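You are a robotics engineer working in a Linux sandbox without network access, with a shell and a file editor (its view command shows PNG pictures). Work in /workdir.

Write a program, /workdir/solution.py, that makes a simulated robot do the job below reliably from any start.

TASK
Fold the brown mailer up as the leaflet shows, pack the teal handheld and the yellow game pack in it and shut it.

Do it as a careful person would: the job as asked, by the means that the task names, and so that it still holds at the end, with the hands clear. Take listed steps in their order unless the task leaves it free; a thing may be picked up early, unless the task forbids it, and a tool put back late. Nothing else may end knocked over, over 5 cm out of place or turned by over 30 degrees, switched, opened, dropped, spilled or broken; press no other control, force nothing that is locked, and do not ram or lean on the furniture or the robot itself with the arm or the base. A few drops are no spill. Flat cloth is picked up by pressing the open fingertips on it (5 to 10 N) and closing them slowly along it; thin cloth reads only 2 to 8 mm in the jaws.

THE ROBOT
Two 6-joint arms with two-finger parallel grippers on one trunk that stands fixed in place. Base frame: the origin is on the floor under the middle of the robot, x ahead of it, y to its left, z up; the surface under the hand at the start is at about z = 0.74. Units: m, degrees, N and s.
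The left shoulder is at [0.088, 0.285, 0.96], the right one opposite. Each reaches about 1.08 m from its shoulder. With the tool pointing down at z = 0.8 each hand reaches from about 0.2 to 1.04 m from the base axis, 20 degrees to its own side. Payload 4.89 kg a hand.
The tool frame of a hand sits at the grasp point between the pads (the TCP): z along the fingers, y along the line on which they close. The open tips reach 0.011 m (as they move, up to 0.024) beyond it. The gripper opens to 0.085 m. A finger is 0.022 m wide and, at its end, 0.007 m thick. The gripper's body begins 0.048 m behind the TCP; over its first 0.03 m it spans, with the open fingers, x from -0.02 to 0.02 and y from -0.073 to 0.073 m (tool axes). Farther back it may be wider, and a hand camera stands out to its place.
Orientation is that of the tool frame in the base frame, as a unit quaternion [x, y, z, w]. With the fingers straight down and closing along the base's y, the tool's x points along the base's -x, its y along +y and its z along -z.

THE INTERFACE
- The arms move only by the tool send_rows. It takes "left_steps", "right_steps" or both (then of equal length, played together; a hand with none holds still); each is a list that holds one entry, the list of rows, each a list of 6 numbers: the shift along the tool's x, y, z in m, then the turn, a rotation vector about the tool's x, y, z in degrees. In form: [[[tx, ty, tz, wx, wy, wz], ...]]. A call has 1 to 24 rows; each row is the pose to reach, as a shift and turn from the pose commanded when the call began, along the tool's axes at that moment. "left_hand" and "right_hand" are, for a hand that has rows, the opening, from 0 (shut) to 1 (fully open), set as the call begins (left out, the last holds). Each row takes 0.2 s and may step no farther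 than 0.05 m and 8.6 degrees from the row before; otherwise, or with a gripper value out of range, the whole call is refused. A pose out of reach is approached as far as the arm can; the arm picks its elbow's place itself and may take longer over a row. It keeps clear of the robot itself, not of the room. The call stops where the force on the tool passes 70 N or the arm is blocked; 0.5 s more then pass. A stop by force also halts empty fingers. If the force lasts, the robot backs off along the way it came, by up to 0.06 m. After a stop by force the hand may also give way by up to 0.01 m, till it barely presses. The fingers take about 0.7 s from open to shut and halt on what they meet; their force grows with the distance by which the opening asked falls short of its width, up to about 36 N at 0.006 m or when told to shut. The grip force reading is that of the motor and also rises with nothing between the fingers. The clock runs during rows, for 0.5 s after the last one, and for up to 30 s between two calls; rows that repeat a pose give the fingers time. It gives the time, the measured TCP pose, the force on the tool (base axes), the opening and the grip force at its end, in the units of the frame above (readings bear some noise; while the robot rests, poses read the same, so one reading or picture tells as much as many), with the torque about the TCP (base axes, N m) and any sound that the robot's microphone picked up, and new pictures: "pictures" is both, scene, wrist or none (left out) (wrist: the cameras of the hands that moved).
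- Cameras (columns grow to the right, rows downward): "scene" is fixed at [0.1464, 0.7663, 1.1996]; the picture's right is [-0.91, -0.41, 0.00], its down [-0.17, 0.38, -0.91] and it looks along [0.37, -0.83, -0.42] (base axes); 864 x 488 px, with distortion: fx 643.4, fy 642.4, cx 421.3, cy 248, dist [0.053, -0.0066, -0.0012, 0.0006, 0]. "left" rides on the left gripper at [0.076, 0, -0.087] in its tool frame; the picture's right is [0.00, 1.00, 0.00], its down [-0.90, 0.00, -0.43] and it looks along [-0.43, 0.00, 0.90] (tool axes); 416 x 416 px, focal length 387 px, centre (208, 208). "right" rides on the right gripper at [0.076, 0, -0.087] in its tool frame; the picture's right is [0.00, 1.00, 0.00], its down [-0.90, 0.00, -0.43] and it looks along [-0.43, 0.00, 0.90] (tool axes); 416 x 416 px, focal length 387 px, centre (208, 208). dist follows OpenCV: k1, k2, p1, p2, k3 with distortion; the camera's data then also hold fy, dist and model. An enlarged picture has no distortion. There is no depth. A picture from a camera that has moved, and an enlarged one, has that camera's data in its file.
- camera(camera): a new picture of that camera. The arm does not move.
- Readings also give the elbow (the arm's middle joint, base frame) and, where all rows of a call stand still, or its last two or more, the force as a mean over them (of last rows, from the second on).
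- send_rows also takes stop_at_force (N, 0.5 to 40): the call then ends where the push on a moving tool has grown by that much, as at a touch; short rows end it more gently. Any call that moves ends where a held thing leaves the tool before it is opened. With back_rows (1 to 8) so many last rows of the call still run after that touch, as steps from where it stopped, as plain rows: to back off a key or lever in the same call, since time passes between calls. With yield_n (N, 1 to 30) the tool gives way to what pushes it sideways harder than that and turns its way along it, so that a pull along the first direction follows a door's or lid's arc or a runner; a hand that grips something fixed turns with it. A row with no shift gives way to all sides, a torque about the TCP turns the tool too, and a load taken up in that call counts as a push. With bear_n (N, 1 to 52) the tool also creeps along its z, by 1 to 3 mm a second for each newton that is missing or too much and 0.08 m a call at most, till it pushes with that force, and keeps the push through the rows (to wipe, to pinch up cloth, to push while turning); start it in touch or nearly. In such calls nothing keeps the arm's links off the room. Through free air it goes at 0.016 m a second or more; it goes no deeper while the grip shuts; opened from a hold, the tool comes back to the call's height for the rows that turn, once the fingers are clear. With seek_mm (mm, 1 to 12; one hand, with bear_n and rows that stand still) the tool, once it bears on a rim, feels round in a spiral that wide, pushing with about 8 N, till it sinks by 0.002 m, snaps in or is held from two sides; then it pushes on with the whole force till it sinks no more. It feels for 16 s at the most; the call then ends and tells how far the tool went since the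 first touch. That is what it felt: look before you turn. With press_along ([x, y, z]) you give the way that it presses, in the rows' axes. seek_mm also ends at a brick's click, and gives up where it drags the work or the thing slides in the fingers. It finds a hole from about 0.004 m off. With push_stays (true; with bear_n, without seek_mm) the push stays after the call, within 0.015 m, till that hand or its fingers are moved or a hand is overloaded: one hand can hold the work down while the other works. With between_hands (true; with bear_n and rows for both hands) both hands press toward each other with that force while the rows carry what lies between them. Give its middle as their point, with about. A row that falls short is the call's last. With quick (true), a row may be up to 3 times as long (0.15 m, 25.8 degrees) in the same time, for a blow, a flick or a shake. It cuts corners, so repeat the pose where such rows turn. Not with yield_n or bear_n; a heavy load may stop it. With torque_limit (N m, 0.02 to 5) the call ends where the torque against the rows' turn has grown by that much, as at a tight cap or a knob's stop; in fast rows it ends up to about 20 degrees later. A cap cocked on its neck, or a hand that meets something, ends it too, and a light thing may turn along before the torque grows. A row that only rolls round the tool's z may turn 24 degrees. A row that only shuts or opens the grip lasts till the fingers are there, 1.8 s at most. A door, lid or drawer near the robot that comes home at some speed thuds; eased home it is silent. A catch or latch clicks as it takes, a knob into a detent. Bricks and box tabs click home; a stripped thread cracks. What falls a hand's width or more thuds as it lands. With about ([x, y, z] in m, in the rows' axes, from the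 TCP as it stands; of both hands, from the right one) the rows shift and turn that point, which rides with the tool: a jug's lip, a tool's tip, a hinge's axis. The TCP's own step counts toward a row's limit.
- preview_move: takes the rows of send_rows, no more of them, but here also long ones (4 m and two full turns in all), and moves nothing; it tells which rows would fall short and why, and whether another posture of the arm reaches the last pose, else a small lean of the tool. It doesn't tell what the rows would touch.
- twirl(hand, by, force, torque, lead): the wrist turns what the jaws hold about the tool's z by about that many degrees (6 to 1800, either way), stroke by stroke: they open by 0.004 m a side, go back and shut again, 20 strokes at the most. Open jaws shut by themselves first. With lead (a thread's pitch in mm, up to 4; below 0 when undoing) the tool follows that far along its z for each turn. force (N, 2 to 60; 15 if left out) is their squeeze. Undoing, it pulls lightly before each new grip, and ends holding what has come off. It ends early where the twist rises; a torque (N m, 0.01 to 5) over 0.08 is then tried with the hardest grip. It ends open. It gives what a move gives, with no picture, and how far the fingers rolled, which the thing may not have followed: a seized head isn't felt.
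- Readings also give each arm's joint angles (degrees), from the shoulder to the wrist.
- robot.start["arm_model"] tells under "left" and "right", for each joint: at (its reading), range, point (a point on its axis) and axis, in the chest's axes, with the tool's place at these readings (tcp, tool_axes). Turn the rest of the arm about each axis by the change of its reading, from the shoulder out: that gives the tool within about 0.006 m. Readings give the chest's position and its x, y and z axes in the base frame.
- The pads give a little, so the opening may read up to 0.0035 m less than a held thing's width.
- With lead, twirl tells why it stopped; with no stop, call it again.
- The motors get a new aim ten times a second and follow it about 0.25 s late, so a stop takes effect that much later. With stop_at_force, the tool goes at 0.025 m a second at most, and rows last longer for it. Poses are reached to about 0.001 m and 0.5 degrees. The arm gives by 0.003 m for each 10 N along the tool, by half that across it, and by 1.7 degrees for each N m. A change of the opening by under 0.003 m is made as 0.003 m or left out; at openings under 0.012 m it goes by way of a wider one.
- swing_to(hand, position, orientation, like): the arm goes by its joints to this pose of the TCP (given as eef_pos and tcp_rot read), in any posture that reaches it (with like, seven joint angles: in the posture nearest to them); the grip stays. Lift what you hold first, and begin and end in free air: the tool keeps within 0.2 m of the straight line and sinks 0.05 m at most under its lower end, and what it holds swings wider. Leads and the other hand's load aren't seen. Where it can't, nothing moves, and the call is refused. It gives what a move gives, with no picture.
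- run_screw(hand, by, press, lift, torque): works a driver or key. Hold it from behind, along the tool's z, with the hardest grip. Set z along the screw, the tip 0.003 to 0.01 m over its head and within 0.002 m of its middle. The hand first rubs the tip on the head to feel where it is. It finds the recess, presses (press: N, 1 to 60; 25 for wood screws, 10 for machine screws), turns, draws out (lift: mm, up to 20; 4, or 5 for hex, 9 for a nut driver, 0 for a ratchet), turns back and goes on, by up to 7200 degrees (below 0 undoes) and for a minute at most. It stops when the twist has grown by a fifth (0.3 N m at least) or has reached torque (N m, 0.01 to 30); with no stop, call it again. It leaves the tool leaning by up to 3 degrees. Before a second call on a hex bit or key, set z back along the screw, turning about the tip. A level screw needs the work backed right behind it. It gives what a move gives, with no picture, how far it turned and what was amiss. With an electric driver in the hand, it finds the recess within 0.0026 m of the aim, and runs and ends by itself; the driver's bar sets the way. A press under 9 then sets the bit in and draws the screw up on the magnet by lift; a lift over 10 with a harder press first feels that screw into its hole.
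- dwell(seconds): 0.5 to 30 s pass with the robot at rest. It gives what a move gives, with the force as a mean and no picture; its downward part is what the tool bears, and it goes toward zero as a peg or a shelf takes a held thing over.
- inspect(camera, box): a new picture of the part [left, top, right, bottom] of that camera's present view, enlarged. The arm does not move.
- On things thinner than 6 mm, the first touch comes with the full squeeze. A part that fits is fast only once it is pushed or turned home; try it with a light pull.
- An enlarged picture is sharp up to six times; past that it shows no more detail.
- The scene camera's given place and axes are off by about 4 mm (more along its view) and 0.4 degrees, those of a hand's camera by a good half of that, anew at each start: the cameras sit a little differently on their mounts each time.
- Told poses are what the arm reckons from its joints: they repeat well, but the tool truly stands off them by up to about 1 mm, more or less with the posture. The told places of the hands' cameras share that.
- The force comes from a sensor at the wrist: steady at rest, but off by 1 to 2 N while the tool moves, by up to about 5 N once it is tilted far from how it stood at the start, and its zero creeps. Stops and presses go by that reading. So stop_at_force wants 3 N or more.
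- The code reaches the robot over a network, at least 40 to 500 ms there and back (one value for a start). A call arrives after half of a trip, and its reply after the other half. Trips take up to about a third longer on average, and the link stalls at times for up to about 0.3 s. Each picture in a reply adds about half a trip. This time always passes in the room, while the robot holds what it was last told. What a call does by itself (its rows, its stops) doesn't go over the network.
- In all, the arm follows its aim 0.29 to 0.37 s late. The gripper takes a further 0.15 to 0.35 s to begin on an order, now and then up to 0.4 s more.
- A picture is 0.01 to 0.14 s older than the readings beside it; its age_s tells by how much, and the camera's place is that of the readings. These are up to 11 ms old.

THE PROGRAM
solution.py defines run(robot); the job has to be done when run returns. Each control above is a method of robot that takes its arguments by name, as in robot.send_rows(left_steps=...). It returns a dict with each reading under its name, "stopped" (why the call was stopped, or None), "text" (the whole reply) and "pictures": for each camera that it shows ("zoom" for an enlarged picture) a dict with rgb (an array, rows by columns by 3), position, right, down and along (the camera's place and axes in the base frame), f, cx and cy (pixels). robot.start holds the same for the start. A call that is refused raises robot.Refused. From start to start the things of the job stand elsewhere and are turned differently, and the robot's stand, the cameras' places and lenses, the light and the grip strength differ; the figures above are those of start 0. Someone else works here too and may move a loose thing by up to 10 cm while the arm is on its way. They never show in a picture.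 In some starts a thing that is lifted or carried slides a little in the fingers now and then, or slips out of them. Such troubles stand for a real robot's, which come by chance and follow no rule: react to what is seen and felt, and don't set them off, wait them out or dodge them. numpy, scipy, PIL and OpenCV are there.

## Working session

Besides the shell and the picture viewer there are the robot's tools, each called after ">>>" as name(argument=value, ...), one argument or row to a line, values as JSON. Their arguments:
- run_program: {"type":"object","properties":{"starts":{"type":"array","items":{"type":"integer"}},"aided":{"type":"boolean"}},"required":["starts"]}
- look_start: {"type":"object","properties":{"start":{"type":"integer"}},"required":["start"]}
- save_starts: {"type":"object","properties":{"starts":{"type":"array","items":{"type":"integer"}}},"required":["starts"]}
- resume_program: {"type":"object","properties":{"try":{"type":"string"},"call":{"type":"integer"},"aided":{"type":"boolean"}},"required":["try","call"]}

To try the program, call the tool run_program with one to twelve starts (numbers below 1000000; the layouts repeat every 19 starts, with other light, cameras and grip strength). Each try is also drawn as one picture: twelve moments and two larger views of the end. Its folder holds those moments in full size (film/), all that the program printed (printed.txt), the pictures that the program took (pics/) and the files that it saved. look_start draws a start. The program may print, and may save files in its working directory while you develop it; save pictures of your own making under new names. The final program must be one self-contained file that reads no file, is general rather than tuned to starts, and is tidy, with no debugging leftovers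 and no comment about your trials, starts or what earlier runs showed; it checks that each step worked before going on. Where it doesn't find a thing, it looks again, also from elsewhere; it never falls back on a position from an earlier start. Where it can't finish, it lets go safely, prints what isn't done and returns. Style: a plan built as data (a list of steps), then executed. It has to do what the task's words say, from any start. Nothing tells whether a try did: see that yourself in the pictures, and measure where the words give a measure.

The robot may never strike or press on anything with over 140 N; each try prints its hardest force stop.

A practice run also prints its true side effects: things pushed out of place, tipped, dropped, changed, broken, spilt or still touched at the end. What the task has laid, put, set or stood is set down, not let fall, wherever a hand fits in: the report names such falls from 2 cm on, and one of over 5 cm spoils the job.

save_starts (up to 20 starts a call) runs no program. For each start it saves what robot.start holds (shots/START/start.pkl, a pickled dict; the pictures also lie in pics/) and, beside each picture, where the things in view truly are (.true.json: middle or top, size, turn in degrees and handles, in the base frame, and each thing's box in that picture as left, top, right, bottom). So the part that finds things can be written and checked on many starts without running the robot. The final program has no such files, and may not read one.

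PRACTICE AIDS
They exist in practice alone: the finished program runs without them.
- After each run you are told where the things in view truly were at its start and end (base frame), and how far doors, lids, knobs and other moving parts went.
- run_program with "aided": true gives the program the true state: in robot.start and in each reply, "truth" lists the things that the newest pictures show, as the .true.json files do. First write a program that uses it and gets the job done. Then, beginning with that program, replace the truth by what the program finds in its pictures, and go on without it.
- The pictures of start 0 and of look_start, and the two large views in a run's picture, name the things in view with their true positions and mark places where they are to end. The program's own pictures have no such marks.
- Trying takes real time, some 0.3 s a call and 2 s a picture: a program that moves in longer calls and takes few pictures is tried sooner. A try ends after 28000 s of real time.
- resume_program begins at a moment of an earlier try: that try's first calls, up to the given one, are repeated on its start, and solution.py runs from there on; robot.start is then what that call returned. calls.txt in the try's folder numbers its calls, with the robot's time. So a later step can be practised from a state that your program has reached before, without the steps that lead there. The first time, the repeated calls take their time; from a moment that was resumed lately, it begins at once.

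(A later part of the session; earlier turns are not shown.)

```bash
cd /workdir; cat src/20_vision.py src/40_job.py
```

```text
# ---------------------------------------------------------------------------------------------- seeing

COLOURS = {"brown": (12, 39.5, 0.17), "yellow": (39.5, 66, 0.42), "teal": (173, 205, 0.40)}  # hues, least saturation


def silhouette(shapes, size, scale=1.0):
    """A mask of the convex hulls of these sets of pixel positions."""
    mask = np.zeros(size, np.uint8)
    for pixels in shapes:
        corners = np.clip(((pixels + 0.5) * scale - 0.5) * 16, -1e5, 1e5).astype(np.int32)
        cv2.fillConvexPoly(mask, cv2.convexHull(corners), 1, shift=4)
    return mask


def block(size):
    return np.ones((size, size), np.uint8)


class View:
    """One picture with its camera. mount corrects the camera's told place: a shift and a turn in its own axes."""

    def __init__(self, picture, mount, occluders):
        rgb = picture["rgb"]
        self.focal, self.centre = picture["f"], np.array([picture["cx"], picture["cy"]]) - 0.5
        if "dist" in picture:
            lens = np.array([[self.focal, 0, self.centre[0]], [0, self.focal, self.centre[1]], [0, 0, 1]])
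            rgb = cv2.undistort(rgb, lens, np.asarray(picture["dist"], float))
        self.told = frame(1000 * np.asarray(picture["position"]),
                          axes(picture["along"], np.asarray(picture["right"], float)))
        self.mount, self.size, self.known = mount, rgb.shape[:2], {}
        self.rgb = (rgb / self.white(rgb) / 255).astype(np.float32)
        near = [part for part in occluders if (carry(np.linalg.inv(self.camera()), part)[:, 2] > 20).all()]
        self.hidden = cv2.dilate(silhouette([self.project(part) for part in near], self.size), block(9))

    @staticmethod
    def white(rgb):
        """The colour cast, from the grey parts of the picture."""
        pixels = rgb[::3, ::3].reshape(-1, 3).astype(float)
        high, low = pixels.max(1), pixels.min(1)
        grey = pixels[(high - low < 0.2 * high) & (high > 90) & (high < 252)]
        return np.median(grey / grey.mean(1, keepdims=True), 0) if len(grey) > 200 else np.ones(3)

    def camera(self):
        return self.told @ frame(self.mount[:3], turn(self.mount[3:], 1))

    def project(self, points):
        camera = self.camera()
        local = (points - camera[:3, 3]) @ camera[:3, :3]
        return local[..., :2] / np.maximum(local[..., 2:], 10) * self.focal + self.centre

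    def ground(self, pixels, height):
        """Where the rays of these pixels meet the plane at this height over the table."""
        camera = self.camera()
        rays = np.column_stack([(pixels - self.centre) / self.focal, np.ones(len(pixels))]) @ camera[:3, :3].T
        return camera[:2, 3] + rays[:, :2] * (TABLE + height - camera[2, 3]) / np.minimum(rays[:, 2:], -0.05)

    def open_at(self, pixels):
        """Which of these pixels lie in the picture and are not behind the robot."""
        return map_coordinates(self.hidden, np.moveaxis(pixels, -1, 0)[::-1], order=0, cval=1) == 0

    def area(self, colour):
        """For a colour: its mask, a small map of votes for and against it, and the distance from its edge."""
        if colour not in self.known:
            low, high, least = COLOURS[colour]
            fine = cv2.resize(cv2.GaussianBlur(self.rgb, (0, 0), 0.6), None, fx=2, fy=2, interpolation=cv2.INTER_CUBIC)
            hue, saturation, value = cv2.split(cv2.cvtColor(np.maximum(fine, 0), cv2.COLOR_RGB2HSV))
            mask = ((hue > low) & (hue < high) & (saturation > least) & (value > 0.08)).astype(np.uint8)
            mask = cv2.morphologyEx(cv2.morphologyEx(mask, cv2.MORPH_OPEN, block(3)), cv2.MORPH_CLOSE, block(7))
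            if colour != "brown":       # the items bear screens and labels within their colour
                outlines = cv2.findContours(mask, cv2.RETR_EXTERNAL, cv2.CHAIN_APPROX_SIMPLE)[0]
                mask = silhouette([outline[:, 0] for outline in outlines], mask.shape)
            outside, inside = (cv2.distanceTransform(part, cv2.DIST_L2, 5) for part in (1 - mask, mask))
            edge = np.minimum(outside, 200) - np.minimum(inside, 200) + mask - 0.5
            edge = cv2.resize(edge, self.size[::-1], interpolation=cv2.INTER_AREA) / 2
            votes = np.where(edge < 0, 1.0, -1.0) * (1 - self.hidden)
            if colour == "brown":       # an item may lie in or before the mailer
                votes[self.area("teal")[0] | self.area("yellow")[0]] = 0
            self.known[colour] = edge < 0, cv2.resize(votes, None, fx=0.5, fy=0.5, interpolation=cv2.INTER_AREA), edge
        return self.known[colour]

    def blobs(self, colour):
        """The pixels of each patch of this colour, the largest first."""
        count, labels, stats, _ = cv2.connectedComponentsWithStats(self.area(colour)[0].astype(np.uint8))
        order = sorted(range(1, count), key=lambda label: -stats[label, cv2.CC_STAT_AREA])
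        return [np.argwhere(labels == label)[:, ::-1] for label in order[:4] if stats[label, cv2.CC_STAT_AREA] > 40]

    def marks(self, solids):
        """Where thin dark lines lie on the table, apart from these solids: the leaflet's foot, a cloth's folds."""
        grey = cv2.GaussianBlur(self.rgb.min(2), (0, 0), 0.7)
        known = cv2.dilate(silhouette([self.project(solid) for solid in solids], self.size), block(17)) | self.hidden
        dark = (grey < 0.8 * cv2.morphologyEx(grey, cv2.MORPH_CLOSE, block(7))) & (known == 0)
        _, labels, stats, _ = cv2.connectedComponentsWithStats(dark.astype(np.uint8))
        return self.ground(np.argwhere(dark & (stats[labels, cv2.CC_STAT_AREA] > 15))[:, ::-1], 0)

    def overlap(self, thing, state):
        """Pixels of the thing's colour that it would cover in this state, less those of other colours."""
        votes = self.area(thing.colour)[1]
        return votes[silhouette([self.project(solid) for solid in thing.solids(state)], votes.shape, 0.5) > 0].sum()

    def outline(self, solids):
        """Samples of the visible outline of these solids, each as two corner numbers and a share between them."""
        shapes = [self.project(solid) for solid in solids]
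        covered = cv2.morphologyEx(silhouette(shapes, self.size), cv2.MORPH_CLOSE, block(7))
        samples, first = [], 0
        for pixels in shapes:
            hull = cv2.convexHull(pixels.astype(np.float32), returnPoints=False)[:, 0]
            for a, b in zip(hull, np.roll(hull, -1)):
                along = pixels[b] - pixels[a]
                count = min(int(np.linalg.norm(along) / 4), 120)
                if count:
                    shares = (np.arange(count) + 0.5) / count
                    points = pixels[a] + shares[:, None] * along
                    beside = points + 2.5 * unit((along[1], -along[0]))
                    free = map_coordinates(covered, beside.T[::-1], order=0, cval=1) == 0
                    samples += [(first + a, first + b, share) for share in shares[free & self.open_at(points)]]
            first += len(pixels)
        return np.array(samples).reshape(-1, 3)

    def misfit(self, thing, solids, samples):
        """How many pixels each sample of the outline lies outside the thing's colour."""
        corners, shares = np.vstack(solids)[samples[:, :2].astype(int)], samples[:, 2:]
        pixels = self.project(corners[:, 0] * (1 - shares) + corners[:, 1] * shares)
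        return map_coordinates(self.area(thing.colour)[2], pixels.T[::-1], order=1, mode="nearest")

    def agreement(self, thing, state):
        """The share of the thing's outline that the picture bears out."""
        solids = thing.solids(state)
        misfit = self.misfit(thing, solids, self.outline(solids))
        return np.sum(abs(misfit) < 2) / max(len(misfit), 30)


def climb(view, thing, guess, free):
    """Changes the free entries of a guess in ever smaller steps while it fits better. Gives its score and the state.

    A crease counts as less likely the farther it is from its guess, so one that the outline doesn't show stays put.
    """
    def score(state):
        return view.overlap(thing, state) - sum(abs(state[name] - guess[name]) for name in free if name not in PLACE)

    best, state = score(guess), guess
    for step in (16, 8, 4, 2):
        for _ in range(8):
            before = best
            for name, sign in product(free, (1, -1)):
                trial = {**state, name: state[name] + sign * step * (0.5 if name == "yaw" else 1)}
                best, state = max((best, state), (score(trial), trial), key=itemgetter(0))
            if best == before:
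                break
    return best, state


def refine(views, thing, state, free, mounts=()):
    """Fits the free entries of the state, and the given camera mounts, to the outlines in the views."""
    spread = np.array([50 if name in PLACE else 6 for name in free] + [3, 3, 4, 0.3, 0.3, 0.3] * len(mounts))
    change = np.zeros(len(spread))

    def changed(by):
        for number, mount in enumerate(mounts):
            mount[:] = by[len(free) + 6 * number:][:6]
        return {**state, **{name: state[name] + amount for name, amount in zip(free, by)}}

    def misfits(by):
        solids = thing.solids(changed(by))
        return np.concatenate([view.misfit(thing, solids, part) for view, part in zip(views, samples)])

    for softness in (6, 3, 1.5, 1):
        samples = [view.outline(thing.solids(changed(change))) for view in views]
        for _ in range(3):
            misfit = misfits(change)
            slope = np.column_stack([(misfits(change + nudge) - misfits(change - nudge)) / (2 * nudge.sum())
                                     for nudge in np.diag(np.minimum(spread / 10, 0.3))])
            weighted = slope.T * 0.5 / (1 + (misfit / softness) ** 2) ** 2
            change -= np.linalg.solve(weighted @ slope + np.diag(spread ** -2.0),
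                                      weighted @ misfit + change / spread ** 2)
    return changed(change)


PLACE = ["x", "y", "yaw"]


def match(view, thing, guesses, free=()):
    """The best fit that starts from one of these guesses, or None if the picture does not bear it out."""
    if not guesses:
        return None
    free = PLACE + list(free)
    _, state = max((climb(view, thing, guess, free) for guess in guesses), key=itemgetter(0))
    state = refine([view], thing, state, free)
    return state if view.agreement(thing, state) > 0.55 else None


def search_mailer(view, folds):
    """Looks for the mailer, folded as given, all over the picture."""
    guesses = []
    for pixels, yaw in product(view.blobs("brown")[:2], range(0, 360, 15)):
        state = {**folds, "x": 0, "y": 0, "yaw": yaw}
        middle = np.vstack(MAILER.solids(state)).mean(0)
        state["x"], state["y"] = view.ground(pixels, middle[2] - TABLE).mean(0) - middle[:2]
        guesses.append(state)
    return match(view, MAILER, sorted(guesses, key=partial(view.overlap, MAILER))[-6:])


def patches(view, item, height):
    """The rough places of the patches that have an item's colour and about its size."""
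    for pixels in view.blobs(item.colour):
        (x, y), sides, yaw = cv2.minAreaRect(view.ground(pixels, height + item.height / 2).astype(np.float32))
        if np.prod(sides) > 0.4 * item.length * item.width and max(np.sort(sides) - (item.width, item.length)) < 60:
            yield {"x": x, "y": y, "z": height, "yaw": yaw + 90 * (sides[0] < sides[1])}


def glimpse(view, item, near, height=0.0):
    """Roughly where an item is that should be near some place, and may be tilted or partly hidden."""
    return next((rough for rough in patches(view, item, height) if shift(rough, near) < 170), None)


def search_item(view, item, height=0.0):
    """Looks for an item that lies flat at this height over the table and is wholly in view, all over the picture."""
    for rough in patches(view, item, height):
        state = match(view, item, [{**rough, "yaw": rough["yaw"] + more} for more in (0, 45, 90, 135)])
        if state and view.open_at(view.project(item.solids(state)[0])).all():
            return state
    return None


# ---------------------------------------------------------------------------------------------- keeping track

# Places of a hand's camera: ahead of, beside and over what it looks at, then the hand's roll and the camera's tilt.
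OVERVIEWS = [(-20, 160, 470, 0, 14), (60, 230, 400, 100, 32), (-170, 190, 370, 48, 40)]
MAILER_VIEWS = [(-170, 190, 370, 48, 41), (-40, 250, 380, 85, 38), (-120, 150, 470, 30, 26)]
INTO_MAILER = [(-30, 110, 360, 70, 20), (-25, 20, 370, 45, 8), (-80, -10, 390, 10, 14)]
AROUND = 200.0          # a hand passes the standing lid this far to the side
ITEMS = (HANDHELD, GAME_PACK)


class Job:
    """Where the things are, as last seen, and which hand holds the mailer how."""

    def __init__(self, robot):
        self.rig = Rig(robot)
        self.hands = self.rig.hands
        self.mailer = {**MAILER.flat, "x": 420, "y": 0, "yaw": -90}     # where to look first: before the robot
        self.items, self.obstacles = {}, np.zeros((0, 2))
        self.held, self.last_view = None, None
        self.table = None       # the least x and the greatest y at which the table is known to bear something
        self.place = None       # where the mailer is to be folded

    def other(self, hand):
        return self.hands[-hand.side]

    def attend(self, hand):
        """Gives a hand the mailer's frame, mirrored if need be so that u points to the hand's own side."""
        hand.site = on_table(self.mailer) @ np.diag([-hand.side * np.sign(sin(self.mailer["yaw"]) or 1), 1, 1, 1])

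    def stand(self, hand, station, thing=None):
        """Brings a hand's camera to a place from which it sees a thing, the wrist staying clear of the shelf."""
        self.attend(hand)
        u, v, z = hand.fingertips()
        if u < AROUND - 10 and v > WALL_V and z < 200:
            hand.retreat(frame((AROUND - u) * U) @ hand.pose())
        ahead, beside, over, roll, tilt = station
        thing = thing or self.mailer
        rotation = turn(UP, hand.side * roll) @ tool(CAMERA_TILT - tilt, 0, -U)
        eye = (np.clip(thing["x"] + ahead, 200, 540 - max(over - 400, 0)),
               np.clip(thing["y"] - hand.side * beside, -330, 330), TABLE + over)
        hand.site = np.eye(4)
        goal = frame(eye - rotation @ CAMERA, rotation)
        if max(distance(hand.aim, goal)) > 12:
            hand.travel(goal, opening=OPEN)
        self.attend(hand)

    def loose_creases(self):
        """The creases that may change whenever the mailer is handled; a locked side wall holds the back wall."""
        return ["lid", "flap"] + ([] if any(hand.clicks for hand in self.hands.values()) else ["back"])

    def look(self, hand, outcomes=({},), doubted=()):
        """Finds the mailer anew and tells how far it has moved.

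        Its creases have come to the angles of one of the outcomes; the doubted ones are measured.
        """
        guesses = [{**self.mailer, **outcome} for outcome in outcomes]
        free = list(dict.fromkeys([*self.loose_creases(), *doubted]))
        for station in MAILER_VIEWS:
            self.stand(hand, station)
            view = hand.view()
            seen = match(view, MAILER, guesses, free)
            if not seen or view.agreement(MAILER, seen) < 0.8:
                fits = filter(None, (seen, search_mailer(view, guesses[0])))
                seen = max(fits, key=partial(view.agreement, MAILER), default=None)
            if seen:
                moved = shift(seen, self.mailer) + 2 * abs(wrap(seen["yaw"] - self.mailer["yaw"]))
                self.mailer, self.last_view = seen, view
                self.attend(hand)
                return moved
        raise Trouble("the mailer can't be made out")

    def note_items(self, views):
        """Takes each item's place from the nearest of the views that shows it."""
        for item in ITEMS:
            sightings = [(np.linalg.norm(view.camera()[:3, 3] - on_table(state)[:3, 3]), state)
                         for view in views for state in [search_item(view, item)] if state]
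            if sightings:
                self.items[item] = min(sightings, key=lambda sighting: sighting[0])[1]

    def free_hands(self):
        return [hand for hand in self.hands.values() if not (self.held and self.held[0] is hand)]

    def scan(self, item):
        """Looks all over the table for an item."""
        rough = None
        for ahead, station, hand in product((0, 150), OVERVIEWS, self.free_hands()):
            self.stand(hand, station, {**self.mailer, "x": self.mailer["x"] + ahead})
            view = hand.view()
            self.stand(hand, MAILER_VIEWS[0])
            seen, rough = search_item(view, item), rough or glimpse(view, item, self.mailer)
            if seen:
                break
        if not (seen or rough):
            raise Trouble(f"the {item.name} is nowhere to be seen")
        self.items[item] = seen or rough

    def footprint(self, item):
        """The corners of an item in the mailer's frame, as last seen."""
        return carry(np.linalg.inv(on_table(self.mailer)), item.solids(self.items[item])[0])[:, :2]

    def lies_inside(self, item):
        return (abs(self.footprint(item).mean(0)) < (EAR_U, WALL_V)).all()

    def lies_clear(self, item):
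        """Whether an item leaves room for the wings and the flap to slide in along the walls."""
        u, v = self.footprint(item).T
        return abs(u).max() < 78 and -49 < v.min() and v.max() < 62

    def look_inside(self, hand, item):
        """Looks for an item on the mailer's floor or on the handheld, from several places in case of glare."""
        heights = [CARD] + [CARD + HANDHELD.height] * (item is not HANDHELD)
        flat = rough = None
        for station in INTO_MAILER:
            self.stand(hand, station)
            view = hand.view()
            sightings = [state for height in heights for state in [search_item(view, item, height)] if state]
            flat = max(sightings, key=partial(view.agreement, item), default=flat)
            rough = glimpse(view, item, self.mailer, CARD) or rough
            if flat or rough:
                self.items[item] = flat or rough
            if flat and self.lies_clear(item):
                break
        return item in self.items and self.lies_inside(item)

    def place_of(self, item):
        """Where an item lies; one that has been lost from sight is looked for."""
        if item not in self.items:
            hand = self.free_hands()[0]
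            self.look_inside(hand, item)
            self.stand(hand, MAILER_VIEWS[0])
        if item not in self.items:
            self.scan(item)
        return self.items[item]


def survey(job, _):
    """Finds the blank, the items and what else stands about, and corrects the hand cameras' places by the blank."""
    job.mailer = search_mailer(job.rig.view("scene", np.zeros(6)), MAILER.flat) or job.mailer
    views = []
    for hand in job.hands.values():
        hand.mount[:] = 0
        for station in OVERVIEWS:
            job.stand(hand, station)
            views.append(hand.view())
    seen = match(views[-1], MAILER, [job.mailer]) or search_mailer(views[-1], MAILER.flat)
    if not seen:
        raise Trouble("the blank can't be made out")
    job.mailer = refine(views, MAILER, seen, PLACE, [hand.mount for hand in job.hands.values()])
    if min(view.agreement(MAILER, job.mailer) for view in views) < 0.6:
        raise Trouble("the pictures disagree on where the blank lies")
    job.note_items(views)
    for item in ITEMS:
        if item not in job.items:
            job.scan(item)
    solids = MAILER.solids(job.mailer) + [item.solids(state)[0] for item, state in job.items.items()]
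    marks = np.vstack([view.marks(solids) for view in views])
    marks = marks[(marks[:, 0] > job.mailer["x"] - WALL_V) & (abs(marks - (500, 0)).max(1) < 450)]
    job.obstacles = np.unique(np.round(marks / 8), axis=0) * 8
    job.table = np.vstack(solids)[:, 0].min(), np.vstack(solids)[:, 1].max()


# ---------------------------------------------------------------------------------------------- making room

# Strips of table about the mailer, each as its half width and its two ends along v.
TRAY = [(96, -58, 58)]
FOOTPRINT = [(221, -58, 58), (144, -115, 115)]
ROOM_FOR_LID = [(135, 115, 262), (30, 262, 300)]
ROOM_FOR_FINGERS = [(250, -20, 20), (221, -58, 58), (170, -145, 125), (125, 0, 210)]
ROOM_BEHIND = [(180, 0, 228)]


def clearance(state, points, strips):
    """How far the nearest of these points lies from the strips about a mailer in this state."""
    u, v = ((points - (state["x"], state["y"])) @ turn(UP, state["yaw"])[:2, :2]).T
    return min(np.max([abs(u) - half, near - v, v - far], 0).min(initial=1000) for half, near, far in strips)


def rim(item, state):
    """Points all round an item."""
    corners = item.solids(state)[0][:12, :2]
    return np.vstack([corners + share * (np.roll(corners, 1, 0) - corners) for share in (0, 0.33, 0.67)])


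def haul_path(start, goal, count):
    twist = wrap(goal["yaw"] - start["yaw"])
    return [{**start, "x": start["x"] + (goal["x"] - start["x"]) * share, "yaw": start["yaw"] + twist * share,
             "y": start["y"] + (goal["y"] - start["y"]) * share} for share in np.linspace(0, 1, count)]


def room(job, place, points):
    """How far these points are from being in the way, if the mailer is hauled to this place and folded there."""
    gaps = [clearance(state, points, FOOTPRINT) for state in haul_path(job.mailer, place, 9)]
    if job.mailer["back"] < 25:
        gaps.append(clearance(job.mailer, points, ROOM_FOR_LID))
    return min(clearance(place, points, ROOM_FOR_FINGERS), *gaps)


def in_the_way(job, place):
    return [item for item, state in job.items.items() if room(job, place, rim(item, state)) < 6]


def choose_place(job):
    """Where to fold: square before the robot, within easy reach, on the table and with room for the hands."""
    def cost(place):
        x, y = place["x"], place["y"]
        gap = clearance(place, job.obstacles, ROOM_FOR_FINGERS + ROOM_BEHIND)
        off_table = max(job.table[0] + WALL_V + WALL - x, 0)
        awkward = max(400 - x, x - 470, 0) + 3 * max(375 - x, 0) + max(abs(y) - 30, 0) * np.interp(x, (390, 440), (2, 0.5))
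        return (10 * max(12 - gap, 0) + 5 * off_table + awkward + shift(place, job.mailer) / 10
                + 40 * len(in_the_way(job, place)))

    return min(({"x": x, "y": y, "yaw": -90} for x, y in product(range(350, 510, 10), range(-100, 101, 10))), key=cost)


def choose_spot(job, item):
    """The nearest place on the table at which an item is out of the way and the fingers fit round it."""
    start = job.items[item]
    others = np.vstack([job.obstacles] + [rim(other, state) for other, state in job.items.items() if other is not item])

    def cost(spot):
        edge = rim(item, spot)
        nearest = np.linalg.norm(edge[::3, None] - others, axis=2).min(initial=1000)
        off_table = max(job.table[0] - edge[:, 0].min(), edge[:, 1].max() - job.table[1], 0)
        return 10 * (max(25 - room(job, job.place, edge), 0) + max(35 - nearest, 0) + off_table) + shift(spot, start)

    return min(({**start, "x": x, "y": y} for x, y in product(range(360, 700, 15), range(-390, 391, 15))), key=cost)
```

```bash
cd /workdir; cat src/50_folding.py; cat tmp/drop.py; cat tmp/exp.py; cat dbg.sh; cat dev/debug.py
```

```text
# ---------------------------------------------------------------------------------------------- holding

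@dataclass(frozen=True)
class Hold:
    """A way to hold the mailer down, with the fingertips on a point. Given an opening, they clamp a wall."""
    point: tuple
    lean: tuple
    camera: tuple = (0, -1, 0)
    force: float = 40
    way: tuple = (0, 0, -1)
    opening: float = 0

    def poses(self):
        """Well above the mailer, on the line of approach, and about to touch."""
        near = tip(self.point, tool(*self.lean, self.camera))
        hover = near @ frame(-62 * UP)
        return frame((25, 5, 80)) @ hover, hover, near


def take_hold(job, holder, hold):
    """Puts one hand on the mailer while the other watches, and ends with a look at where it now lies."""
    watcher = job.other(holder)
    if job.held == (holder, hold):
        return
    release(job, stay=job.held is not None and job.held[0] is holder)
    above, hover, near = hold.poses()
    job.stand(watcher, MAILER_VIEWS[0])
    for _ in range(4):
        job.attend(holder)
        holder.travel(above, opening=hold.opening)
        if job.look(watcher) < 15:
            break
    job.attend(holder)
    free = holder.support()
    holder.move(hover, near, stride=25, rest=1)
    if holder.support() - free > 15:
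        raise Trouble("the holding hand met something on its way down")
    if hold.opening:
        holder.move(opening=0, rest=3)
    holder.bear(hold.force, hold.way, push_stays=True)
    if holder.support() - free < hold.force / 2 or np.linalg.norm(holder.fingertips() - hold.point) > 14:
        raise Trouble("the holding hand did not come to bear on the mailer")
    job.held = holder, hold
    if job.look(watcher) > 10:
        raise Trouble("the mailer moved as the holding hand came down")


def release(job, stay=False):
    """Takes the holding hand off the mailer and, unless it is to stay, out of the way."""
    if job.held:
        (holder, hold), job.held = job.held, None
        above, hover, _ = hold.poses()
        holder.rise(12, opening=hold.opening, rest=2 if hold.opening else 0)
        holder.move(hover, above)
        if not stay:
            job.stand(holder, MAILER_VIEWS[0])


# ---------------------------------------------------------------------------------------------- folding

class Crease:
    """A crease through a point. Its panel points out while it lies flat, and up when it is folded by 90 degrees."""

    def __init__(self, point, out, up=UP):
        self.point, self.out, self.up = np.asarray(point, float), out, up

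    def along(self, angle):
        return self.out * cos(angle) + self.up * sin(angle)

    def at(self, angle, radius):
        return self.point + radius * self.along(angle)

    def push(self, angle, radius, rotation):
        """The pose in which the shut fingertips touch the panel from behind, at this angle."""
        behind = self.along(angle - 90)
        return tip(self.at(angle, radius) + behind * (HALF + girth(behind, rotation)), rotation)


def lift_edge(hand, crease, length, bite, top, rotations):
    """Lifts a flat panel by its edge: a finger beside it on the table bites in and rises along the edge's arc.

    The hand takes the first of the rotations in which it can get there.
    """
    def at(out, height):
        return tip(crease.point + crease.out * (out + girth(crease.out, rotation))
                   + UP * (height + girth(UP, rotation)), rotation)

    for rotation in rotations:
        if len(rotations) == 1 or hand.reaches(at(length + 6, 90), at(length + 16, -8)):
            break
    hand.travel(at(length + 6, 90), opening=0)
    free = hand.support()
    hand.move(at(length + 5, 10), stride=20, rest=1)
    if hand.support() - free > 8:
        raise Trouble("something lies where the finger has to go")
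    hand.move(at(length + 4, 4), stride=3)
    hand.move(at(length + 4, -2), stride=0.7, rest=2)
    table = min((hand.support() - free) / STIFFNESS - 2, 1.5)
    # A fingertip chatters if it slides under pressure, and rides up onto the card if it is too high.
    for depth in (-0.5, 0.7, 1.8):
        hand.move(at(length + 4, table + 1), at(length + 4, table - depth), stride=0.9)
        hand.move(at(length - 1.5, table - depth), stride=1.5, rest=1)
        if hand.support() - free < STIFFNESS * (0.8 + max(depth, 0)):
            break
    low = table - 6 / STIFFNESS
    hand.move(at(length - 1.5, low), stride=0.7, rest=1)
    hand.move(*[at(out, low) for out in np.linspace(length - 1.5, length - bite, 5)[1:]],
              *[at(length * cos(angle) - bite * (1 - angle / 95), length * sin(angle) + 0.5 + low)
                for angle in (1.5, 3, 6, 10, *range(15, top + 1, 5))], rest=6)
    hand.move(at(length + 5, length * sin(top) + 5), at(length, 130))


def lift_lid(job, hand):
    lift_edge(hand, Crease((0, WALL_V + WALL, 0), V), LID + FLAP, 5, 40,
              [tool(lean, 0, -U) for lean in (0, 15, -15, 30, -30)])


def raise_back(job, hand):
    """A finger slides under the lifted flap and swings lid and back wall up together."""
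    rotation, crease = tool(45, 0, -U), Crease((73, WALL_V, -20), V)
    hand.travel(tip((120, 245, 100), rotation), opening=0)
    hand.move(tip((105, 245, 12), rotation))
    hand.move(tip((73, 245, 11), rotation), stride=10)
    hand.move(*tips([crease.at(angle, 190) for angle in range(12, 91, 6)], rotation))
    job.rig.wait(3)
    hand.move(*tips([crease.at(angle, 190) for angle in range(80, 49, -10)], rotation),
              tip((105, 190, 122), tool(35, 0, -U)), tip((150, 190, 135), tool(15, 0, -U)),
              tip((AROUND, 150, 170), tool(camera=-U)))


def haul(job, hand):
    """Pinches the flap, bends the back wall further up by it and carries the mailer to where it is to be folded."""
    back, lid, flap = np.cumsum([job.mailer[name] for name in ("back", "lid", "flap")])
    crease, goal = Crease((0, WALL_V, HALF), V), job.place
    edge = crease.at(back, WALL) + LID * crease.along(lid) + FLAP * crease.along(flap)
    upright, slanted = (tool(0, lean, U * hand.side * np.sign(np.linalg.det(hand.site))) for lean in (0, 24))
    hand.travel(*tips([edge + (170, -3, 0), edge + (0, -3, 0)], upright), opening=OPEN)
    hand.move(*tips([edge + (0, -3, -37), crease.at(63, 172.5)], upright), stride=20)
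    hand.move(opening=0, rest=4)
    if not 0.5 < hand.gap() < 12:
        raise Trouble("the fingers missed the flap")
    hand.move(*tips([crease.at(angle, min(166 + angle / 10, 174.5)) for angle in range(65, 101, 5)], upright))
    job.rig.wait(3)
    # Held at the flap's own slant, the mailer hangs level; otherwise its front edge digs into the table.
    hand.move(*tips([crease.at(angle, 172.5) for angle in range(95, 69, -5)], upright),
              tip(crease.at(58, 171.5), slanted))
    release(job)
    hand.rise(15)
    hand.site, grip = np.eye(4), np.linalg.inv(on_table(job.mailer)) @ hand.aim
    count = 2 + int(max(shift(goal, job.mailer) / 12, abs(wrap(goal["yaw"] - job.mailer["yaw"])) / 4))
    hand.move(*[on_table(state) @ grip for state in haul_path(job.mailer, goal, count)])
    hand.rise(-15, stride=6)
    job.mailer.update({name: goal[name] for name in PLACE})
    job.attend(hand)
    hand.move(opening=70, rest=3)
    upright = tool(camera=hand.pose()[:3, 0])
    hand.move(*tips([crease.at(63, 185), crease.at(68, 225), crease.at(68, 225) + 150 * U], upright))
    if job.look(hand) > 40:
        raise Trouble("the mailer has not come along")
    job.place = job.mailer


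def lift_front(job, hand):
    lift_edge(hand, Crease((22, -WALL_V, 0), -V), WALL, 8, 50, [tool()])


def fold_back(job, hand):
    """Pushes the back wall far past upright, so that it springs back to stand."""
    rotation, crease = tool(15, 36, U), Crease((0, WALL_V, HALF), V)
    hand.travel(tip((230, 60, 150), tool(camera=U)), tip((200, 165, 70), rotation), opening=0)
    hand.move(*tips([(150, 180, 48), (0, 175, 40), (0, 115, 44)], rotation), stride=30)
    hand.move(*[crease.push(angle, 46, rotation) for angle in range(68, 167, 7)])
    job.rig.wait(6)
    hand.move(*[crease.push(angle, 46, rotation) for angle in range(145, 60, -15)],
              *tips([(0, 150, 45), (200, 160, 60)], rotation), tip((230, 60, 150), tool(camera=U)))


def fold_front(job, hand):
    """Likewise the front wall. The hand starts steep, to keep its camera above the robot's stand."""
    crease = Crease((22, -WALL_V, HALF), -V)

    def push(angle):
        return crease.push(angle, 46, tool(20, np.interp(angle, (40, 95), (-14, -25))))

    steep = tool(20, -14)
    hand.travel(tip((22, -138, 80), steep), opening=0)
    hand.move(*tips([(22, -135, 8), (22, -105, 9), (22, -93, 16)], steep), *map(push, range(63, 155, 7)))
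    job.rig.wait(6)
    hand.move(*map(push, range(130, 60, -15)), tip((22, -110, 80), steep), tip((120, -90, 160), tool()))


def fold_ear(job, hand, end):
    """Swings in the ear of the back wall (end 1) or of the front wall (end -1)."""
    rotation, beside = (tool(45, -14), (190, 105, 45)) if end > 0 else (tool(40, 20), (150, -100, 70))
    crease = Crease((EAR_U, end * 57.5, 22), U, -end * V)
    hand.travel(tip((190, end * 40, 110), rotation), opening=0)
    hand.move(*tips([beside, (128, end * 103, 24)], rotation),
              *[crease.push(angle, 34, rotation) for angle in range(-24, 157, 12)])
    job.rig.wait(4)
    hand.move(*[crease.push(angle, 34, rotation) for angle in range(144, 70, -18)],
              *tips([(143, end * 30, 60), (155, end * 32, 115)], rotation))


def press_ears(job, hand):
    """Folding the ears tips their walls outward, which lifts them into the side wall's way. This sets them upright."""
    hand.travel(tip((EAR_U, 13, 100), tool()), opening=0)
    hand.move(tip((EAR_U, 13, 62), tool()))
    hand.move(*tips([(EAR_U, 13, 55), (EAR_U, 7, 49), (EAR_U, 0, 43.5)], tool()), stride=4, rest=3)
    hand.rise(70)


def lift_side(job, hand):
    lift_edge(hand, Crease((RIDGE_U, 0, 0), U), TAB_U - RIDGE_U, 6, 60, [tool()])


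def roll_side(job, hand):
    """Raises a side wall, rolls its inner wall over the ears between the jaws and presses its tabs home."""
    crease, face = Crease((SIDE_U, 0, 0), U), SIDE_U + HALF

    def astride(v, z, lean, opening):
        return tip((face - opening / 2, v, z), tool(0, lean))

    hand.travel(tip((238, 0, 90), tool(35)), opening=0)
    hand.move(*tips([(238, 0, 40), (223.5, 0, 6), (205.5, 0, 6)], tool(35)))
    hand.move(*tips([crease.at(angle, np.interp(angle, (5, 40), (108, 96))) for angle in range(8, 49, 5)], tool(35)))
    # The upper finger bends the inner wall over, till the lower one has the outer wall upright.
    hand.move(*[tip(crease.at(angle, radius), tool(lean), 50, toward=-U, depth=FINGER) for angle, radius, lean in
                ((50, 98, 38), (56, 94, 42), (64, 88, 45), (72, 84, 45), (80, 80, 45), (88, 77, 45), (95, 76, 45))],
              opening=50)
    for z, lean, opening in ((33, 45, 50), (32, 37, 43), (30, 29, 36), (26, 21, 30), (21, 13, 25), (18, 5, 20)):
        hand.move(tip((face, 0, z), tool(lean), opening, toward=U), opening=opening, stride=5)
        if hand.gap() > opening + 12:
            raise Trouble("the inner wall is caught on an ear")
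    hand.move(astride(5, 22, -10, 20), astride(30, 28, -46, 20), stride=10)     # now the palm lies over the ridge
    hand.move(astride(30, 17, -46, 10), opening=0, stride=3, rest=3)
    for opening in (0, 12.5) * 3:
        hand.bear(52, rest=12, opening=opening)
        if opening and hand.clicks >= 2:
            break
    hand.rise(25)
    hand.rise(70, opening=30)
    if hand.clicks < 2:
        raise Trouble("the tabs have not clicked home")


def lid_angle(job):
    """The lid's angle from upright; it is shut at 90."""
    return job.mailer["lid"] + job.mailer["back"] - 90


def fold_wing(job, hand):
    lid = Crease(LID_HINGE, UP, -V)
    crease = Crease(lid.at(lid_angle(job), 36) + WING_U * U, U, lid.along(lid_angle(job) + 90))

    def push(angle):
        return crease.push(angle, 33, tool(45, np.interp(angle, (0, 150), (8, -10))))

    hand.travel(tip((200, 40, 130), push(0)[:3, :3]), opening=0)
    hand.move(frame((70, 32, 15)) @ push(0), frame((0, 28, 0)) @ push(0))
    hand.move(*map(push, [*np.linspace(0, 90, 9), *np.linspace(100, 172, 8)]))
    job.rig.wait(4)
    hand.move(*map(push, np.linspace(157, 75, 6)), tip((170, 20, 130), push(90)[:3, :3]))


def fold_flap(job, hand):
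    """Pinches the flap and bends it forward while the lid gives way backward."""
    lid, start = Crease(LID_HINGE + 30 * U, UP, -V), lid_angle(job)

    def grip(lid_at, flap_at, aside=0, beyond=17):
        along = lid.along(flap_at)
        return tip(lid.at(lid_at, LID) + beyond * along + aside * U, axes(-along - 0.3 * U, U))

    hand.travel(tip((200, 30, 190), tool(camera=U)), grip(start, 0, 150), opening=70)
    hand.move(grip(start, 0))
    hand.move(opening=0, rest=4)
    if not 0.5 < hand.gap() < 12:
        raise Trouble("the fingers missed the flap")
    hand.move(*[grip(*angles) for angles in np.linspace((start, 0), (-60, 58), 9)[1:]])
    job.rig.wait(4)
    hand.move(*[grip(*angles) for angles in np.linspace((-60, 58), (-34, 34), 5)[1:]])
    hand.move(opening=40, rest=3)
    hand.move(grip(-34, 34, 20, 80), grip(-34, 34, 120, 80))


def shut_lid(job, hand):
    """Swings the lid forward with one finger while the other curls the flap in behind the front wall."""
    lid = Crease(LID_HINGE + 10 * U, UP, -V)

    def outside(angle, radius):
        return lid.at(angle, radius) + HALF * lid.along(angle - 90)

    def rear_finger(point, lean, opening):
        return tip(point, tool(0, -lean, U), opening, toward=V)

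    def behind(angle):
        short = np.interp(angle, (-30, 0), (15, 36))
        return rear_finger(outside(angle, LID - short) + lid.along(-105) * max(0, -short * sin(15 + angle)), -15, OPEN)

    def curl(angle, flap, short, along_flap):
        """The pose and opening with one fingertip on the lid and one on the flap."""
        rear = outside(angle, LID - short)
        front = lid.at(angle, LID) + along_flap * lid.along(angle + flap) + HALF * lid.along(angle + flap - 90)
        span = rear - front
        return rear_finger(rear, bearing(span[1], span[2]), np.linalg.norm(span)), np.linalg.norm(span)

    start = min(lid_angle(job), 45)
    ready = frame(18 * lid.along(-105)) @ behind(start)
    above = ready @ frame(-75 * UP)
    hand.travel(frame(130 * U) @ above, above, opening=OPEN)
    hand.move(ready)
    hand.move(*map(behind, np.linspace(start, 47, 13)), stride=20)
    for stage in ((47, 60, 36, 47), (48, 65, 36, 44), (49, 72, 36, 42), (50, 82, 35, 41),
                  (51, 92, 35, 40), (52, 102, 34, 39), (53, 111, 33, 38), (54, 119, 32, 38)):
        pose, opening = curl(*stage)
        hand.move(pose, opening=opening)
    hand.move(curl(61, 119, 32, 38)[0], curl(67, 114, 32, 36)[0], stride=4)
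    hand.move(*[rear_finger(outside(angle, 78), lean, opening) for angle, lean in
                ((68, 26), (69, 20), (70.5, 14), (72, 8), (73.5, 2), (75, -4))], stride=6)
    release(job)
    hand.move(*[rear_finger(outside(angle, 78), -7, opening) for angle in (80, 85, 89, 92.5)], stride=5)
    job.rig.wait(4)
    hand.rise(60, stride=10)


_travel = Hand.travel
def travel(self, *poses, opening=None):
    if self.loaded and DROPS:
        spot = DROPS.pop(0)
        if spot:
            goal = poses[-1].copy(); goal[:2, 3] = spot
            _travel(self, *[p for p in poses if p[0, 3] >= AROUND - 1], goal)
            self.loaded = False; self.move(opening=self.gap() + 8, rest=3); self.rise(25); self.move(opening=0, rest=3); self.loaded = True
            raise Trouble("staged drop")
    _travel(self, *poses, opening=opening)
Hand.travel = travel
def exp(job, hand):
    item = HANDHELD
    width = pick_up(job, hand, item, CARRY_HEIGHT - GRIP_HEIGHT); job.attend(hand); rot = tool(camera=U)
    u, v, z = hand.fingertips()
    hand.travel(*tips([(AROUND, v, z), (AROUND, LANE, z), (0, LANE, z), (0, 1, z)], rot, width))
    hand.loaded = False; hand.move(opening=hand.gap() + 8, rest=6)
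    hand.move(tip((0, -65, 150), rot))
    job.look_inside(hand, item); print(job.footprint(item).mean(0), job.items[item])
    c = job.footprint(item).mean(0); hand.travel(tip((c[0], -65, 150), rot), tip((*c, 100), rot), opening=width + 14)
    hand.move(tip((*c, CARD + GRIP_HEIGHT), rot, width), stop_at_force=6); hand.move(opening=0, rest=4); hand.loaded = True
    hand.rise(15, rest=4); set_down(hand, CARD); hand.move(tip((0, -65, 150), rot))
_p2 = make_plan
make_plan = lambda: [replace(_p2()[0], action=exp)]
TRIES = 1
#!/bin/bash
# dbg.sh ["extra python"] [run dir, step number to resume after]...: debug build as solution.py
cd /workdir; (cat src/*.py dev/debug.py; echo "$1") > solution.py; shift
if [ -n "$1" ]; then python3 - "$@" <<'P' >> solution.py
import sys,pickle,numpy as np
ns={}; exec(''.join(open(f).read() for f in sorted(__import__('glob').glob('/workdir/src/*.py'))),ns)
def plain(x): return {a:plain(b) for a,b in x.items()} if isinstance(x,dict) else tuple(plain(b) for b in x) if isinstance(x,(tuple,list,np.ndarray)) else x.item() if isinstance(x,np.generic) else x
for run,k in zip(sys.argv[1::2],map(int,sys.argv[2::2])):
    S=pickle.load(open(f'/workdir/runs/{run}/states.pkl','rb'))[ns['make_plan']()[k].what]
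    print('RESUMES.append((%d,'%(k+1),plain(S),'))'); print(run,'resume at call',S['call'],file=sys.stderr)
P
fi; python3 -m py_compile solution.py


# ================= DEBUG =================
import pickle, time, os
np.set_printoptions(precision=1, suppress=True, linewidth=200)
TRUTH, SEEN, SHOTS, LOG, CALLS = {}, {}, [], [], [0]
def note_truth(reply):
    t = reply.get("truth")
    if t:
        if isinstance(t, dict): t = t.get("things", t)
        SEEN.clear()
        for x in t: TRUTH[x["name"]] = SEEN[x["name"]] = x
def log(*a): LOG.append(" ".join(map(str, a)))
_call = Rig.call
def call(self, control, **k):
    r = _call(self, control, **k); note_truth(r); CALLS[0] += 1
    notes = [l[:170] for l in r["text"].split("\n") if l.startswith("heard") or "out of reach" in l] + ([r["stopped"][:150]] if r["stopped"] else [])
    if control == "preview_move": log("  #%d preview" % CALLS[0], r["text"][:150])
    elif control != "camera":
        h = "left" if "left_steps" in k else "right"; H = self.hands[LEFT if h == "left" else RIGHT]
        log("  #%d" % CALLS[0], "%.0fs" % r["t"], h[0], len(k.get(h + "_steps", [[]])[0]), "tip", np.round(H.fingertips()) if abs(H.fingertips()[2]) > 300 else H.fingertips(), "F", H.site[:3, :3].T @ H.reading("ft_force"), "g%.1f" % H.gap(), "other %.0f" % self.hands[-H.side].support(), *notes)
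    if PEEK and control in ("send_rows", "dwell"):
        note_truth(_call(self, "camera", camera="scene")); CALLS[0] += 1; m = TRUTH["brown mailer"]
        LOG[-1] += " | " + " ".join("%s=%.0f" % ("".join(w[0] for w in n.split()), SEEN["brown mailer " + LONG[n]]["now"]) for n in PEEK if "brown mailer " + LONG[n] in SEEN) + " %s %s" % (m["centre"], m["yaw"])
    return r
PEEK = []
Rig.call = call
_init = View.__init__
def init(self, picture, mount, occluders):
    _init(self, picture, mount, occluders); self.number = len(SHOTS)
    SHOTS.append(dict(picture=picture, call=CALLS[0], mount=mount.copy(), occluders=occluders, truth={k: {a: b for a, b in v.items() if a in ("centre", "yaw", "now", "tilt")} for k, v in TRUTH.items()}))
View.__init__ = init
LONG = {"front": "front wall", "back": "back wall", "lid": "lid", "flap": "tuck flap"}
for _n in ("left", "right"):
    LONG.update({f"{_n} {a}": f"{_n} {b}" for a, b in (("front ear", "front ear"), ("back ear", "back ear"), ("wing", "lid wing"), ("outer", "outer wall"), ("ridge", "wall top"), ("inner", "inner wall"))})
def err(st, name, per=360):
    t = TRUTH.get(name)
    return "?" if not t or not st else "(%.1f %.1f %.1f)" % (st["x"] - t["centre"][0] * 1e3, st["y"] - t["centre"][1] * 1e3, wrap(st["yaw"] - t["yaw"], per))
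def folds(job, names):
    return " ".join("%s=%.0f/%s" % ("".join(w[0] for w in n.split()) if " " in n else n, job.mailer[n], "%.0f" % TRUTH["brown mailer " + LONG[n]]["now"] if "brown mailer " + LONG[n] in TRUTH else "?") for n in names)
_look = Job.look
def look(self, hand, outcomes=({},), doubted=()):
    before = dict(self.mailer); n = len(SHOTS); r = _look(self, hand, outcomes, doubted); outcome = {k: v for o in outcomes for k, v in o.items()}
    SHOTS[-1].update(before=before, outcomes=outcomes, doubted=list(doubted), state=dict(self.mailer), free=self.loose_creases())
    log("  look %d" % (len(SHOTS) - 1), hand.name[0], "x%d" % (len(SHOTS) - n), "moved %.1f" % r, "err", err(self.mailer, "brown mailer"), folds(self, dict.fromkeys(self.loose_creases() + ['front'] + list(outcome or {})))); return r
Job.look = look
_attempt = attempt
def attempt(job, step, again):
    log("==", step.what); c = CALLS[0]; ok = "FAILED"
    try: _attempt(job, step, again); ok = ""
    finally:
        extra = " ".join("%s%s" % (i.name[0], err(job.items.get(i), i.colour + " " + i.name, 180)) for i in ITEMS) if not step.outcome else ""
        print("#%d %.0fs" % (CALLS[0], job.rig.readings["t"]), step.what[:28], ok, "@%.0f,%.0f,%.0f" % tuple(job.mailer[k] for k in PLACE), err(job.mailer, "brown mailer"), folds(job, [k for k in step.outcome if k in step.least or "ear" not in k]), extra) if LOCAL or ok or VERBOSE else None
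        log("==>", ok, "@%.0f,%.0f,%.0f" % tuple(job.mailer[k] for k in PLACE), extra)
        if LOCAL: job.rig.robot.report()
        STATES[step.what] = dict(t=job.rig.readings['t'], call=CALLS[0], mailer=dict(job.mailer), items={i.name: dict(s) for i, s in job.items.items()}, obstacles=job.obstacles, table=job.table, place=job.place, mounts={s: h.mount.copy() for s, h in job.hands.items()}, held=job.held and (job.held[0].side, vars(job.held[1])), sites={s: h.site for s, h in job.hands.items()}, aims={s: h.aim for s, h in job.hands.items()}, clicks={s: h.clicks for s, h in job.hands.items()})
        if LOCAL and not ok and os.environ.get("SAVE"): job.rig.robot.saved = STATES[step.what]; job.rig.robot.save("s%d" % [s.what for s in _plan()].index(step.what))
STATES = {}; VERBOSE = True; FIRST, LAST, RESUME, RESUMES, COUNT = 0, 99, None, [], 99
_plan = make_plan
make_plan = lambda: _plan()[FIRST:min(LAST, FIRST + COUNT)]
_job = Job.__init__
def job_init(self, robot):
    _job(self, robot)
    if RESUME:
        self.mailer, self.obstacles = RESUME["mailer"], np.array(RESUME["obstacles"]).reshape(-1, 2); self.items = {i: RESUME["items"][i.name] for i in ITEMS if i.name in RESUME["items"]}; self.table, self.place = RESUME.get("table"), RESUME.get("place")
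        for s, h in self.hands.items(): h.mount[:] = RESUME["mounts"][s]; h.site = np.array(RESUME["sites"][s]); h.aim = np.array(RESUME["aims"][s]); h.clicks = RESUME.get("clicks", {}).get(s, 0)
        self.held = RESUME["held"] and (self.hands[RESUME["held"][0]], Hold(**RESUME["held"][1]))
Job.__init__ = job_init
_run = run
def run(robot):
    global LOCAL, RESUME, FIRST
    LOCAL = "pairs" in vars(robot); note_truth(robot.start)
    if LOCAL and "saved" in vars(robot): RESUME = robot.saved; FIRST = int(os.environ["FROM"]) + 1
    if RESUMES:
        FIRST, RESUME = min(RESUMES, key=lambda r: sum(np.linalg.norm(np.array(r[1]["aims"][s])[:3, 3] - 1000 * np.array(robot.start[n + "_eef_pos"])) for s, n in SIDE_NAME.items()) + abs(r[1].get("t", robot.start["t"]) - robot.start["t"])); CALLS[0] = RESUME["call"]
    try: _run(robot)
    finally:
        for s in SHOTS:
            s["picture"] = dict(s["picture"]); s["picture"]["rgb"] = cv2.imencode(".png", np.ascontiguousarray(s["picture"]["rgb"]))[1].tobytes()
        d = os.environ.get("OUT", ".")
        pickle.dump(SHOTS, open(d + "/shots.pkl", "wb")); pickle.dump(STATES, open(d + "/states.pkl", "wb")); open(d + "/log.txt", "w").write("\n".join(LOG) + "\n")
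```

```bash
cd /workdir; cat runs/068_start42/log.txt | cut -c1-260; ls runs/068_start42 runs/068_start42/pics; cat runs/068_start42/printed.txt | head -30; ls runs | tail -20
```

```text
== pack the handheld
  #289 608s l 3 tip [ 92.9 -14.    3.5] F [1.8 2.9 8.2] g36.5 other -0
  #290 609s l 5 tip [117.6 -26.6 129. ] F [-0.3  0.5 -0.4] g34.4 other -0
  #291 612s l 8 tip [158.8   9.5 171.7] F [-1.1 -1.   0.4] g0.0 other -0
  look 0 r x1 moved 0.4 err (1.0 0.5 -0.0) lid=-31/-31 flap=68/67 front=89/90
  #293 614s l 7 tip [90.6  5.4 69.3] F [-0.4 -0.6  0.3] g0.0 other -0
  #294 616s l 6 tip [88.8  5.8 62.9] F [ 2.3 -6.  33.6] g0.0 other 0
  look 1 r x1 moved 0.8 err (1.0 1.1 -0.1) lid=-30/-31 flap=68/67 front=89/90
  #296 620s r 9 tip [243.2 128.2 147.7] F [-0.4 -0.2  0.2] g85.1 other 31
  #297 622s r 6 tip [  0.1   0.3 138.2] F [-0.4  0.1  0.5] g85.1 other 31
  #299 624s r 1 tip [-0.   0.  99.2] F [-0.1  0.2  0.2] g68.5 other 31
  #300 628s r 3 tip [ 0.  -0.8  8.4] F [0.2 0.1 0.2] g68.5 other 31
  #301 631s r 5 tip [ 0.  -0.3  5. ] F [ 1.2 -0.9  2.5] g52.0 other 31
  #302 632s r 4 tip [-0.7 -0.1 81.7] F [-0.2 -0.3 -1.4] g52.0 other 31
  #303 637s r 20 tip [-0.3  1.2 81.6] F [-0.  -0.4 -1. ] g52.0 other 33
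  #304 640s r 7 tip [-0.1  0.8 83.7] F [-0.2 -0.7  0.1] g60.5 other 33
  #305 641s r 3 tip [  1.  -65.6 155.3] F [-0.4 -0.5 -0.5] g60.5 other 32
  #306 643s r 4 tip [489. -16. 996.] F [-0.4  0.4 -0.1] g85.1 other 33
  #308 645s r 7 tip [ -1.7   1.3 107.1] F [-0.2 -0.1  0.3] g66.4 other 33
  #309 650s r 3 tip [-2.6 -0.3 23.7] F [-0.1 -1.2  0.4] g65.9 other 32 stopped in row 3 (right hand): the force on the tool changed by as much as was asked; the commanded pose now lies on the row's line, as far along as t
  #310 652s r 5 tip [-2.7  1.7 21.2] F [-0.6 -1.7  7.8] g0.0 other 32
  #311 653s r 5 tip [-2.1  0.1 32.5] F [ 0.2 -0.2  0.1] g0.0 other 32 stopped in row 3 (right hand): the held thing left the tool; the commanded pose is now the measured one
==> FAILED @497,32,-89 h(-23.3 2.1 -0.9) g(0.5 1.4 -0.2)
  #312 654s r 1 tip [-2.4  0.2 38.4] F [-0.1 -0.1 -0.4] g0.0 other 32
  #313 656s r 3 tip [-2.4 -0.1 38.5] F [-0.2 -0.2 -0.4] g20.0 other 33
  #314 preview every row is in reach
  #315 658s r 4 tip [ -2.4  -0.3 108.2] F [-0.1  0.3 -0.4] g20.0 other 32
  #316 660s r 8 tip [ 393.  -84. 1036.] F [ 0.7  0.8 -0.3] g85.1 other 33
  #317 661s l 1 tip [87.2  6.  65.2] F [-0.1  1.4  3.7] g0.0 other -0
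  #318 663s l 5 tip [155.9  10.1 175.5] F [-1.3 -0.9 -0.1] g0.0 other 0
  #319 666s l 10 tip [ 393.  146. 1018.] F [ 0.2 -0.7 -0.1] g85.1 other 0
runs/068_start42:
calls.txt
film
film.png
log.txt
pics
printed.txt
shots.pkl
solution.py
states.pkl

runs/068_start42/pics:
336_right.json
336_right.png
340_right.json
340_right.png
343_right.json
343_right.png
346_right.json
346_right.png
356_right.json
356_right.png
[-1.9  0.8] {'x': np.float64(497.7450881891514), 'y': np.float64(34.08443591737522), 'z': 2.7, 'yaw': np.float64(90.1252146622927)}
#311 653s pack the handheld FAILED @497,32,-89 (-0.0 2.1 -0.1)  h(-23.3 2.1 -0.9) g(0.5 1.4 -0.2)
Trying to pack the handheld: stopped in row 3 (right hand): the held thing left the tool; the commanded pose is now the measured one
Not done: pack the handheld
060_start33
060_start34
060_start35
060_start37
060_start40
061_start33
062_start40
063_start34
064_start40
065_start40
066_start38
066_start42
066_start47
066_start50
066_start52
066_start53
066_start55
066_start59
067_start42
068_start42
```

```bash
cd /workdir; cat runs/067_start42/printed.txt | cut -c1-250; grep -n "staged\|==" runs/067_start42/log.txt | head -30; ./dbg.sh "$(cat tmp/drop.py)
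DROPS=[(23,-20),(58,-25)]" 066_start42 19
```

```text
#306 642s pack the handheld FAILED @497,32,-89 (0.3 1.8 -0.1)  h? g(0.5 1.4 -0.2)
Trying to pack the handheld: staged drop
#342 702s pack the handheld FAILED @498,32,-89 (0.7 1.6 -0.3)  h? g(0.5 1.4 -0.2)
Trying to pack the handheld: staged drop
#402 807s pack the handheld FAILED @498,31,-89 (0.5 2.9 0.5)  h? g(0.5 1.4 -0.2)
Trying to pack the handheld: the handheld lies in the lid's way
#463 912s pack the handheld FAILED @499,29,-90 (0.4 1.5 0.2)  h? g(0.5 1.4 -0.2)
Trying to pack the handheld: the handheld lies in the lid's way
Not done: pack the handheld; slide the handheld to the back wall; pack the game pack; shut the lid
1:== pack the handheld
19:==> FAILED @497,32,-89 h? g(0.5 1.4 -0.2)
28:== pack the handheld
51:==> FAILED @498,32,-89 h? g(0.5 1.4 -0.2)
60:== pack the handheld
98:==> FAILED @498,31,-89 h? g(0.5 1.4 -0.2)
107:== pack the handheld
146:==> FAILED @499,29,-90 h? g(0.5 1.4 -0.2)066_start42 resume at call 288
```

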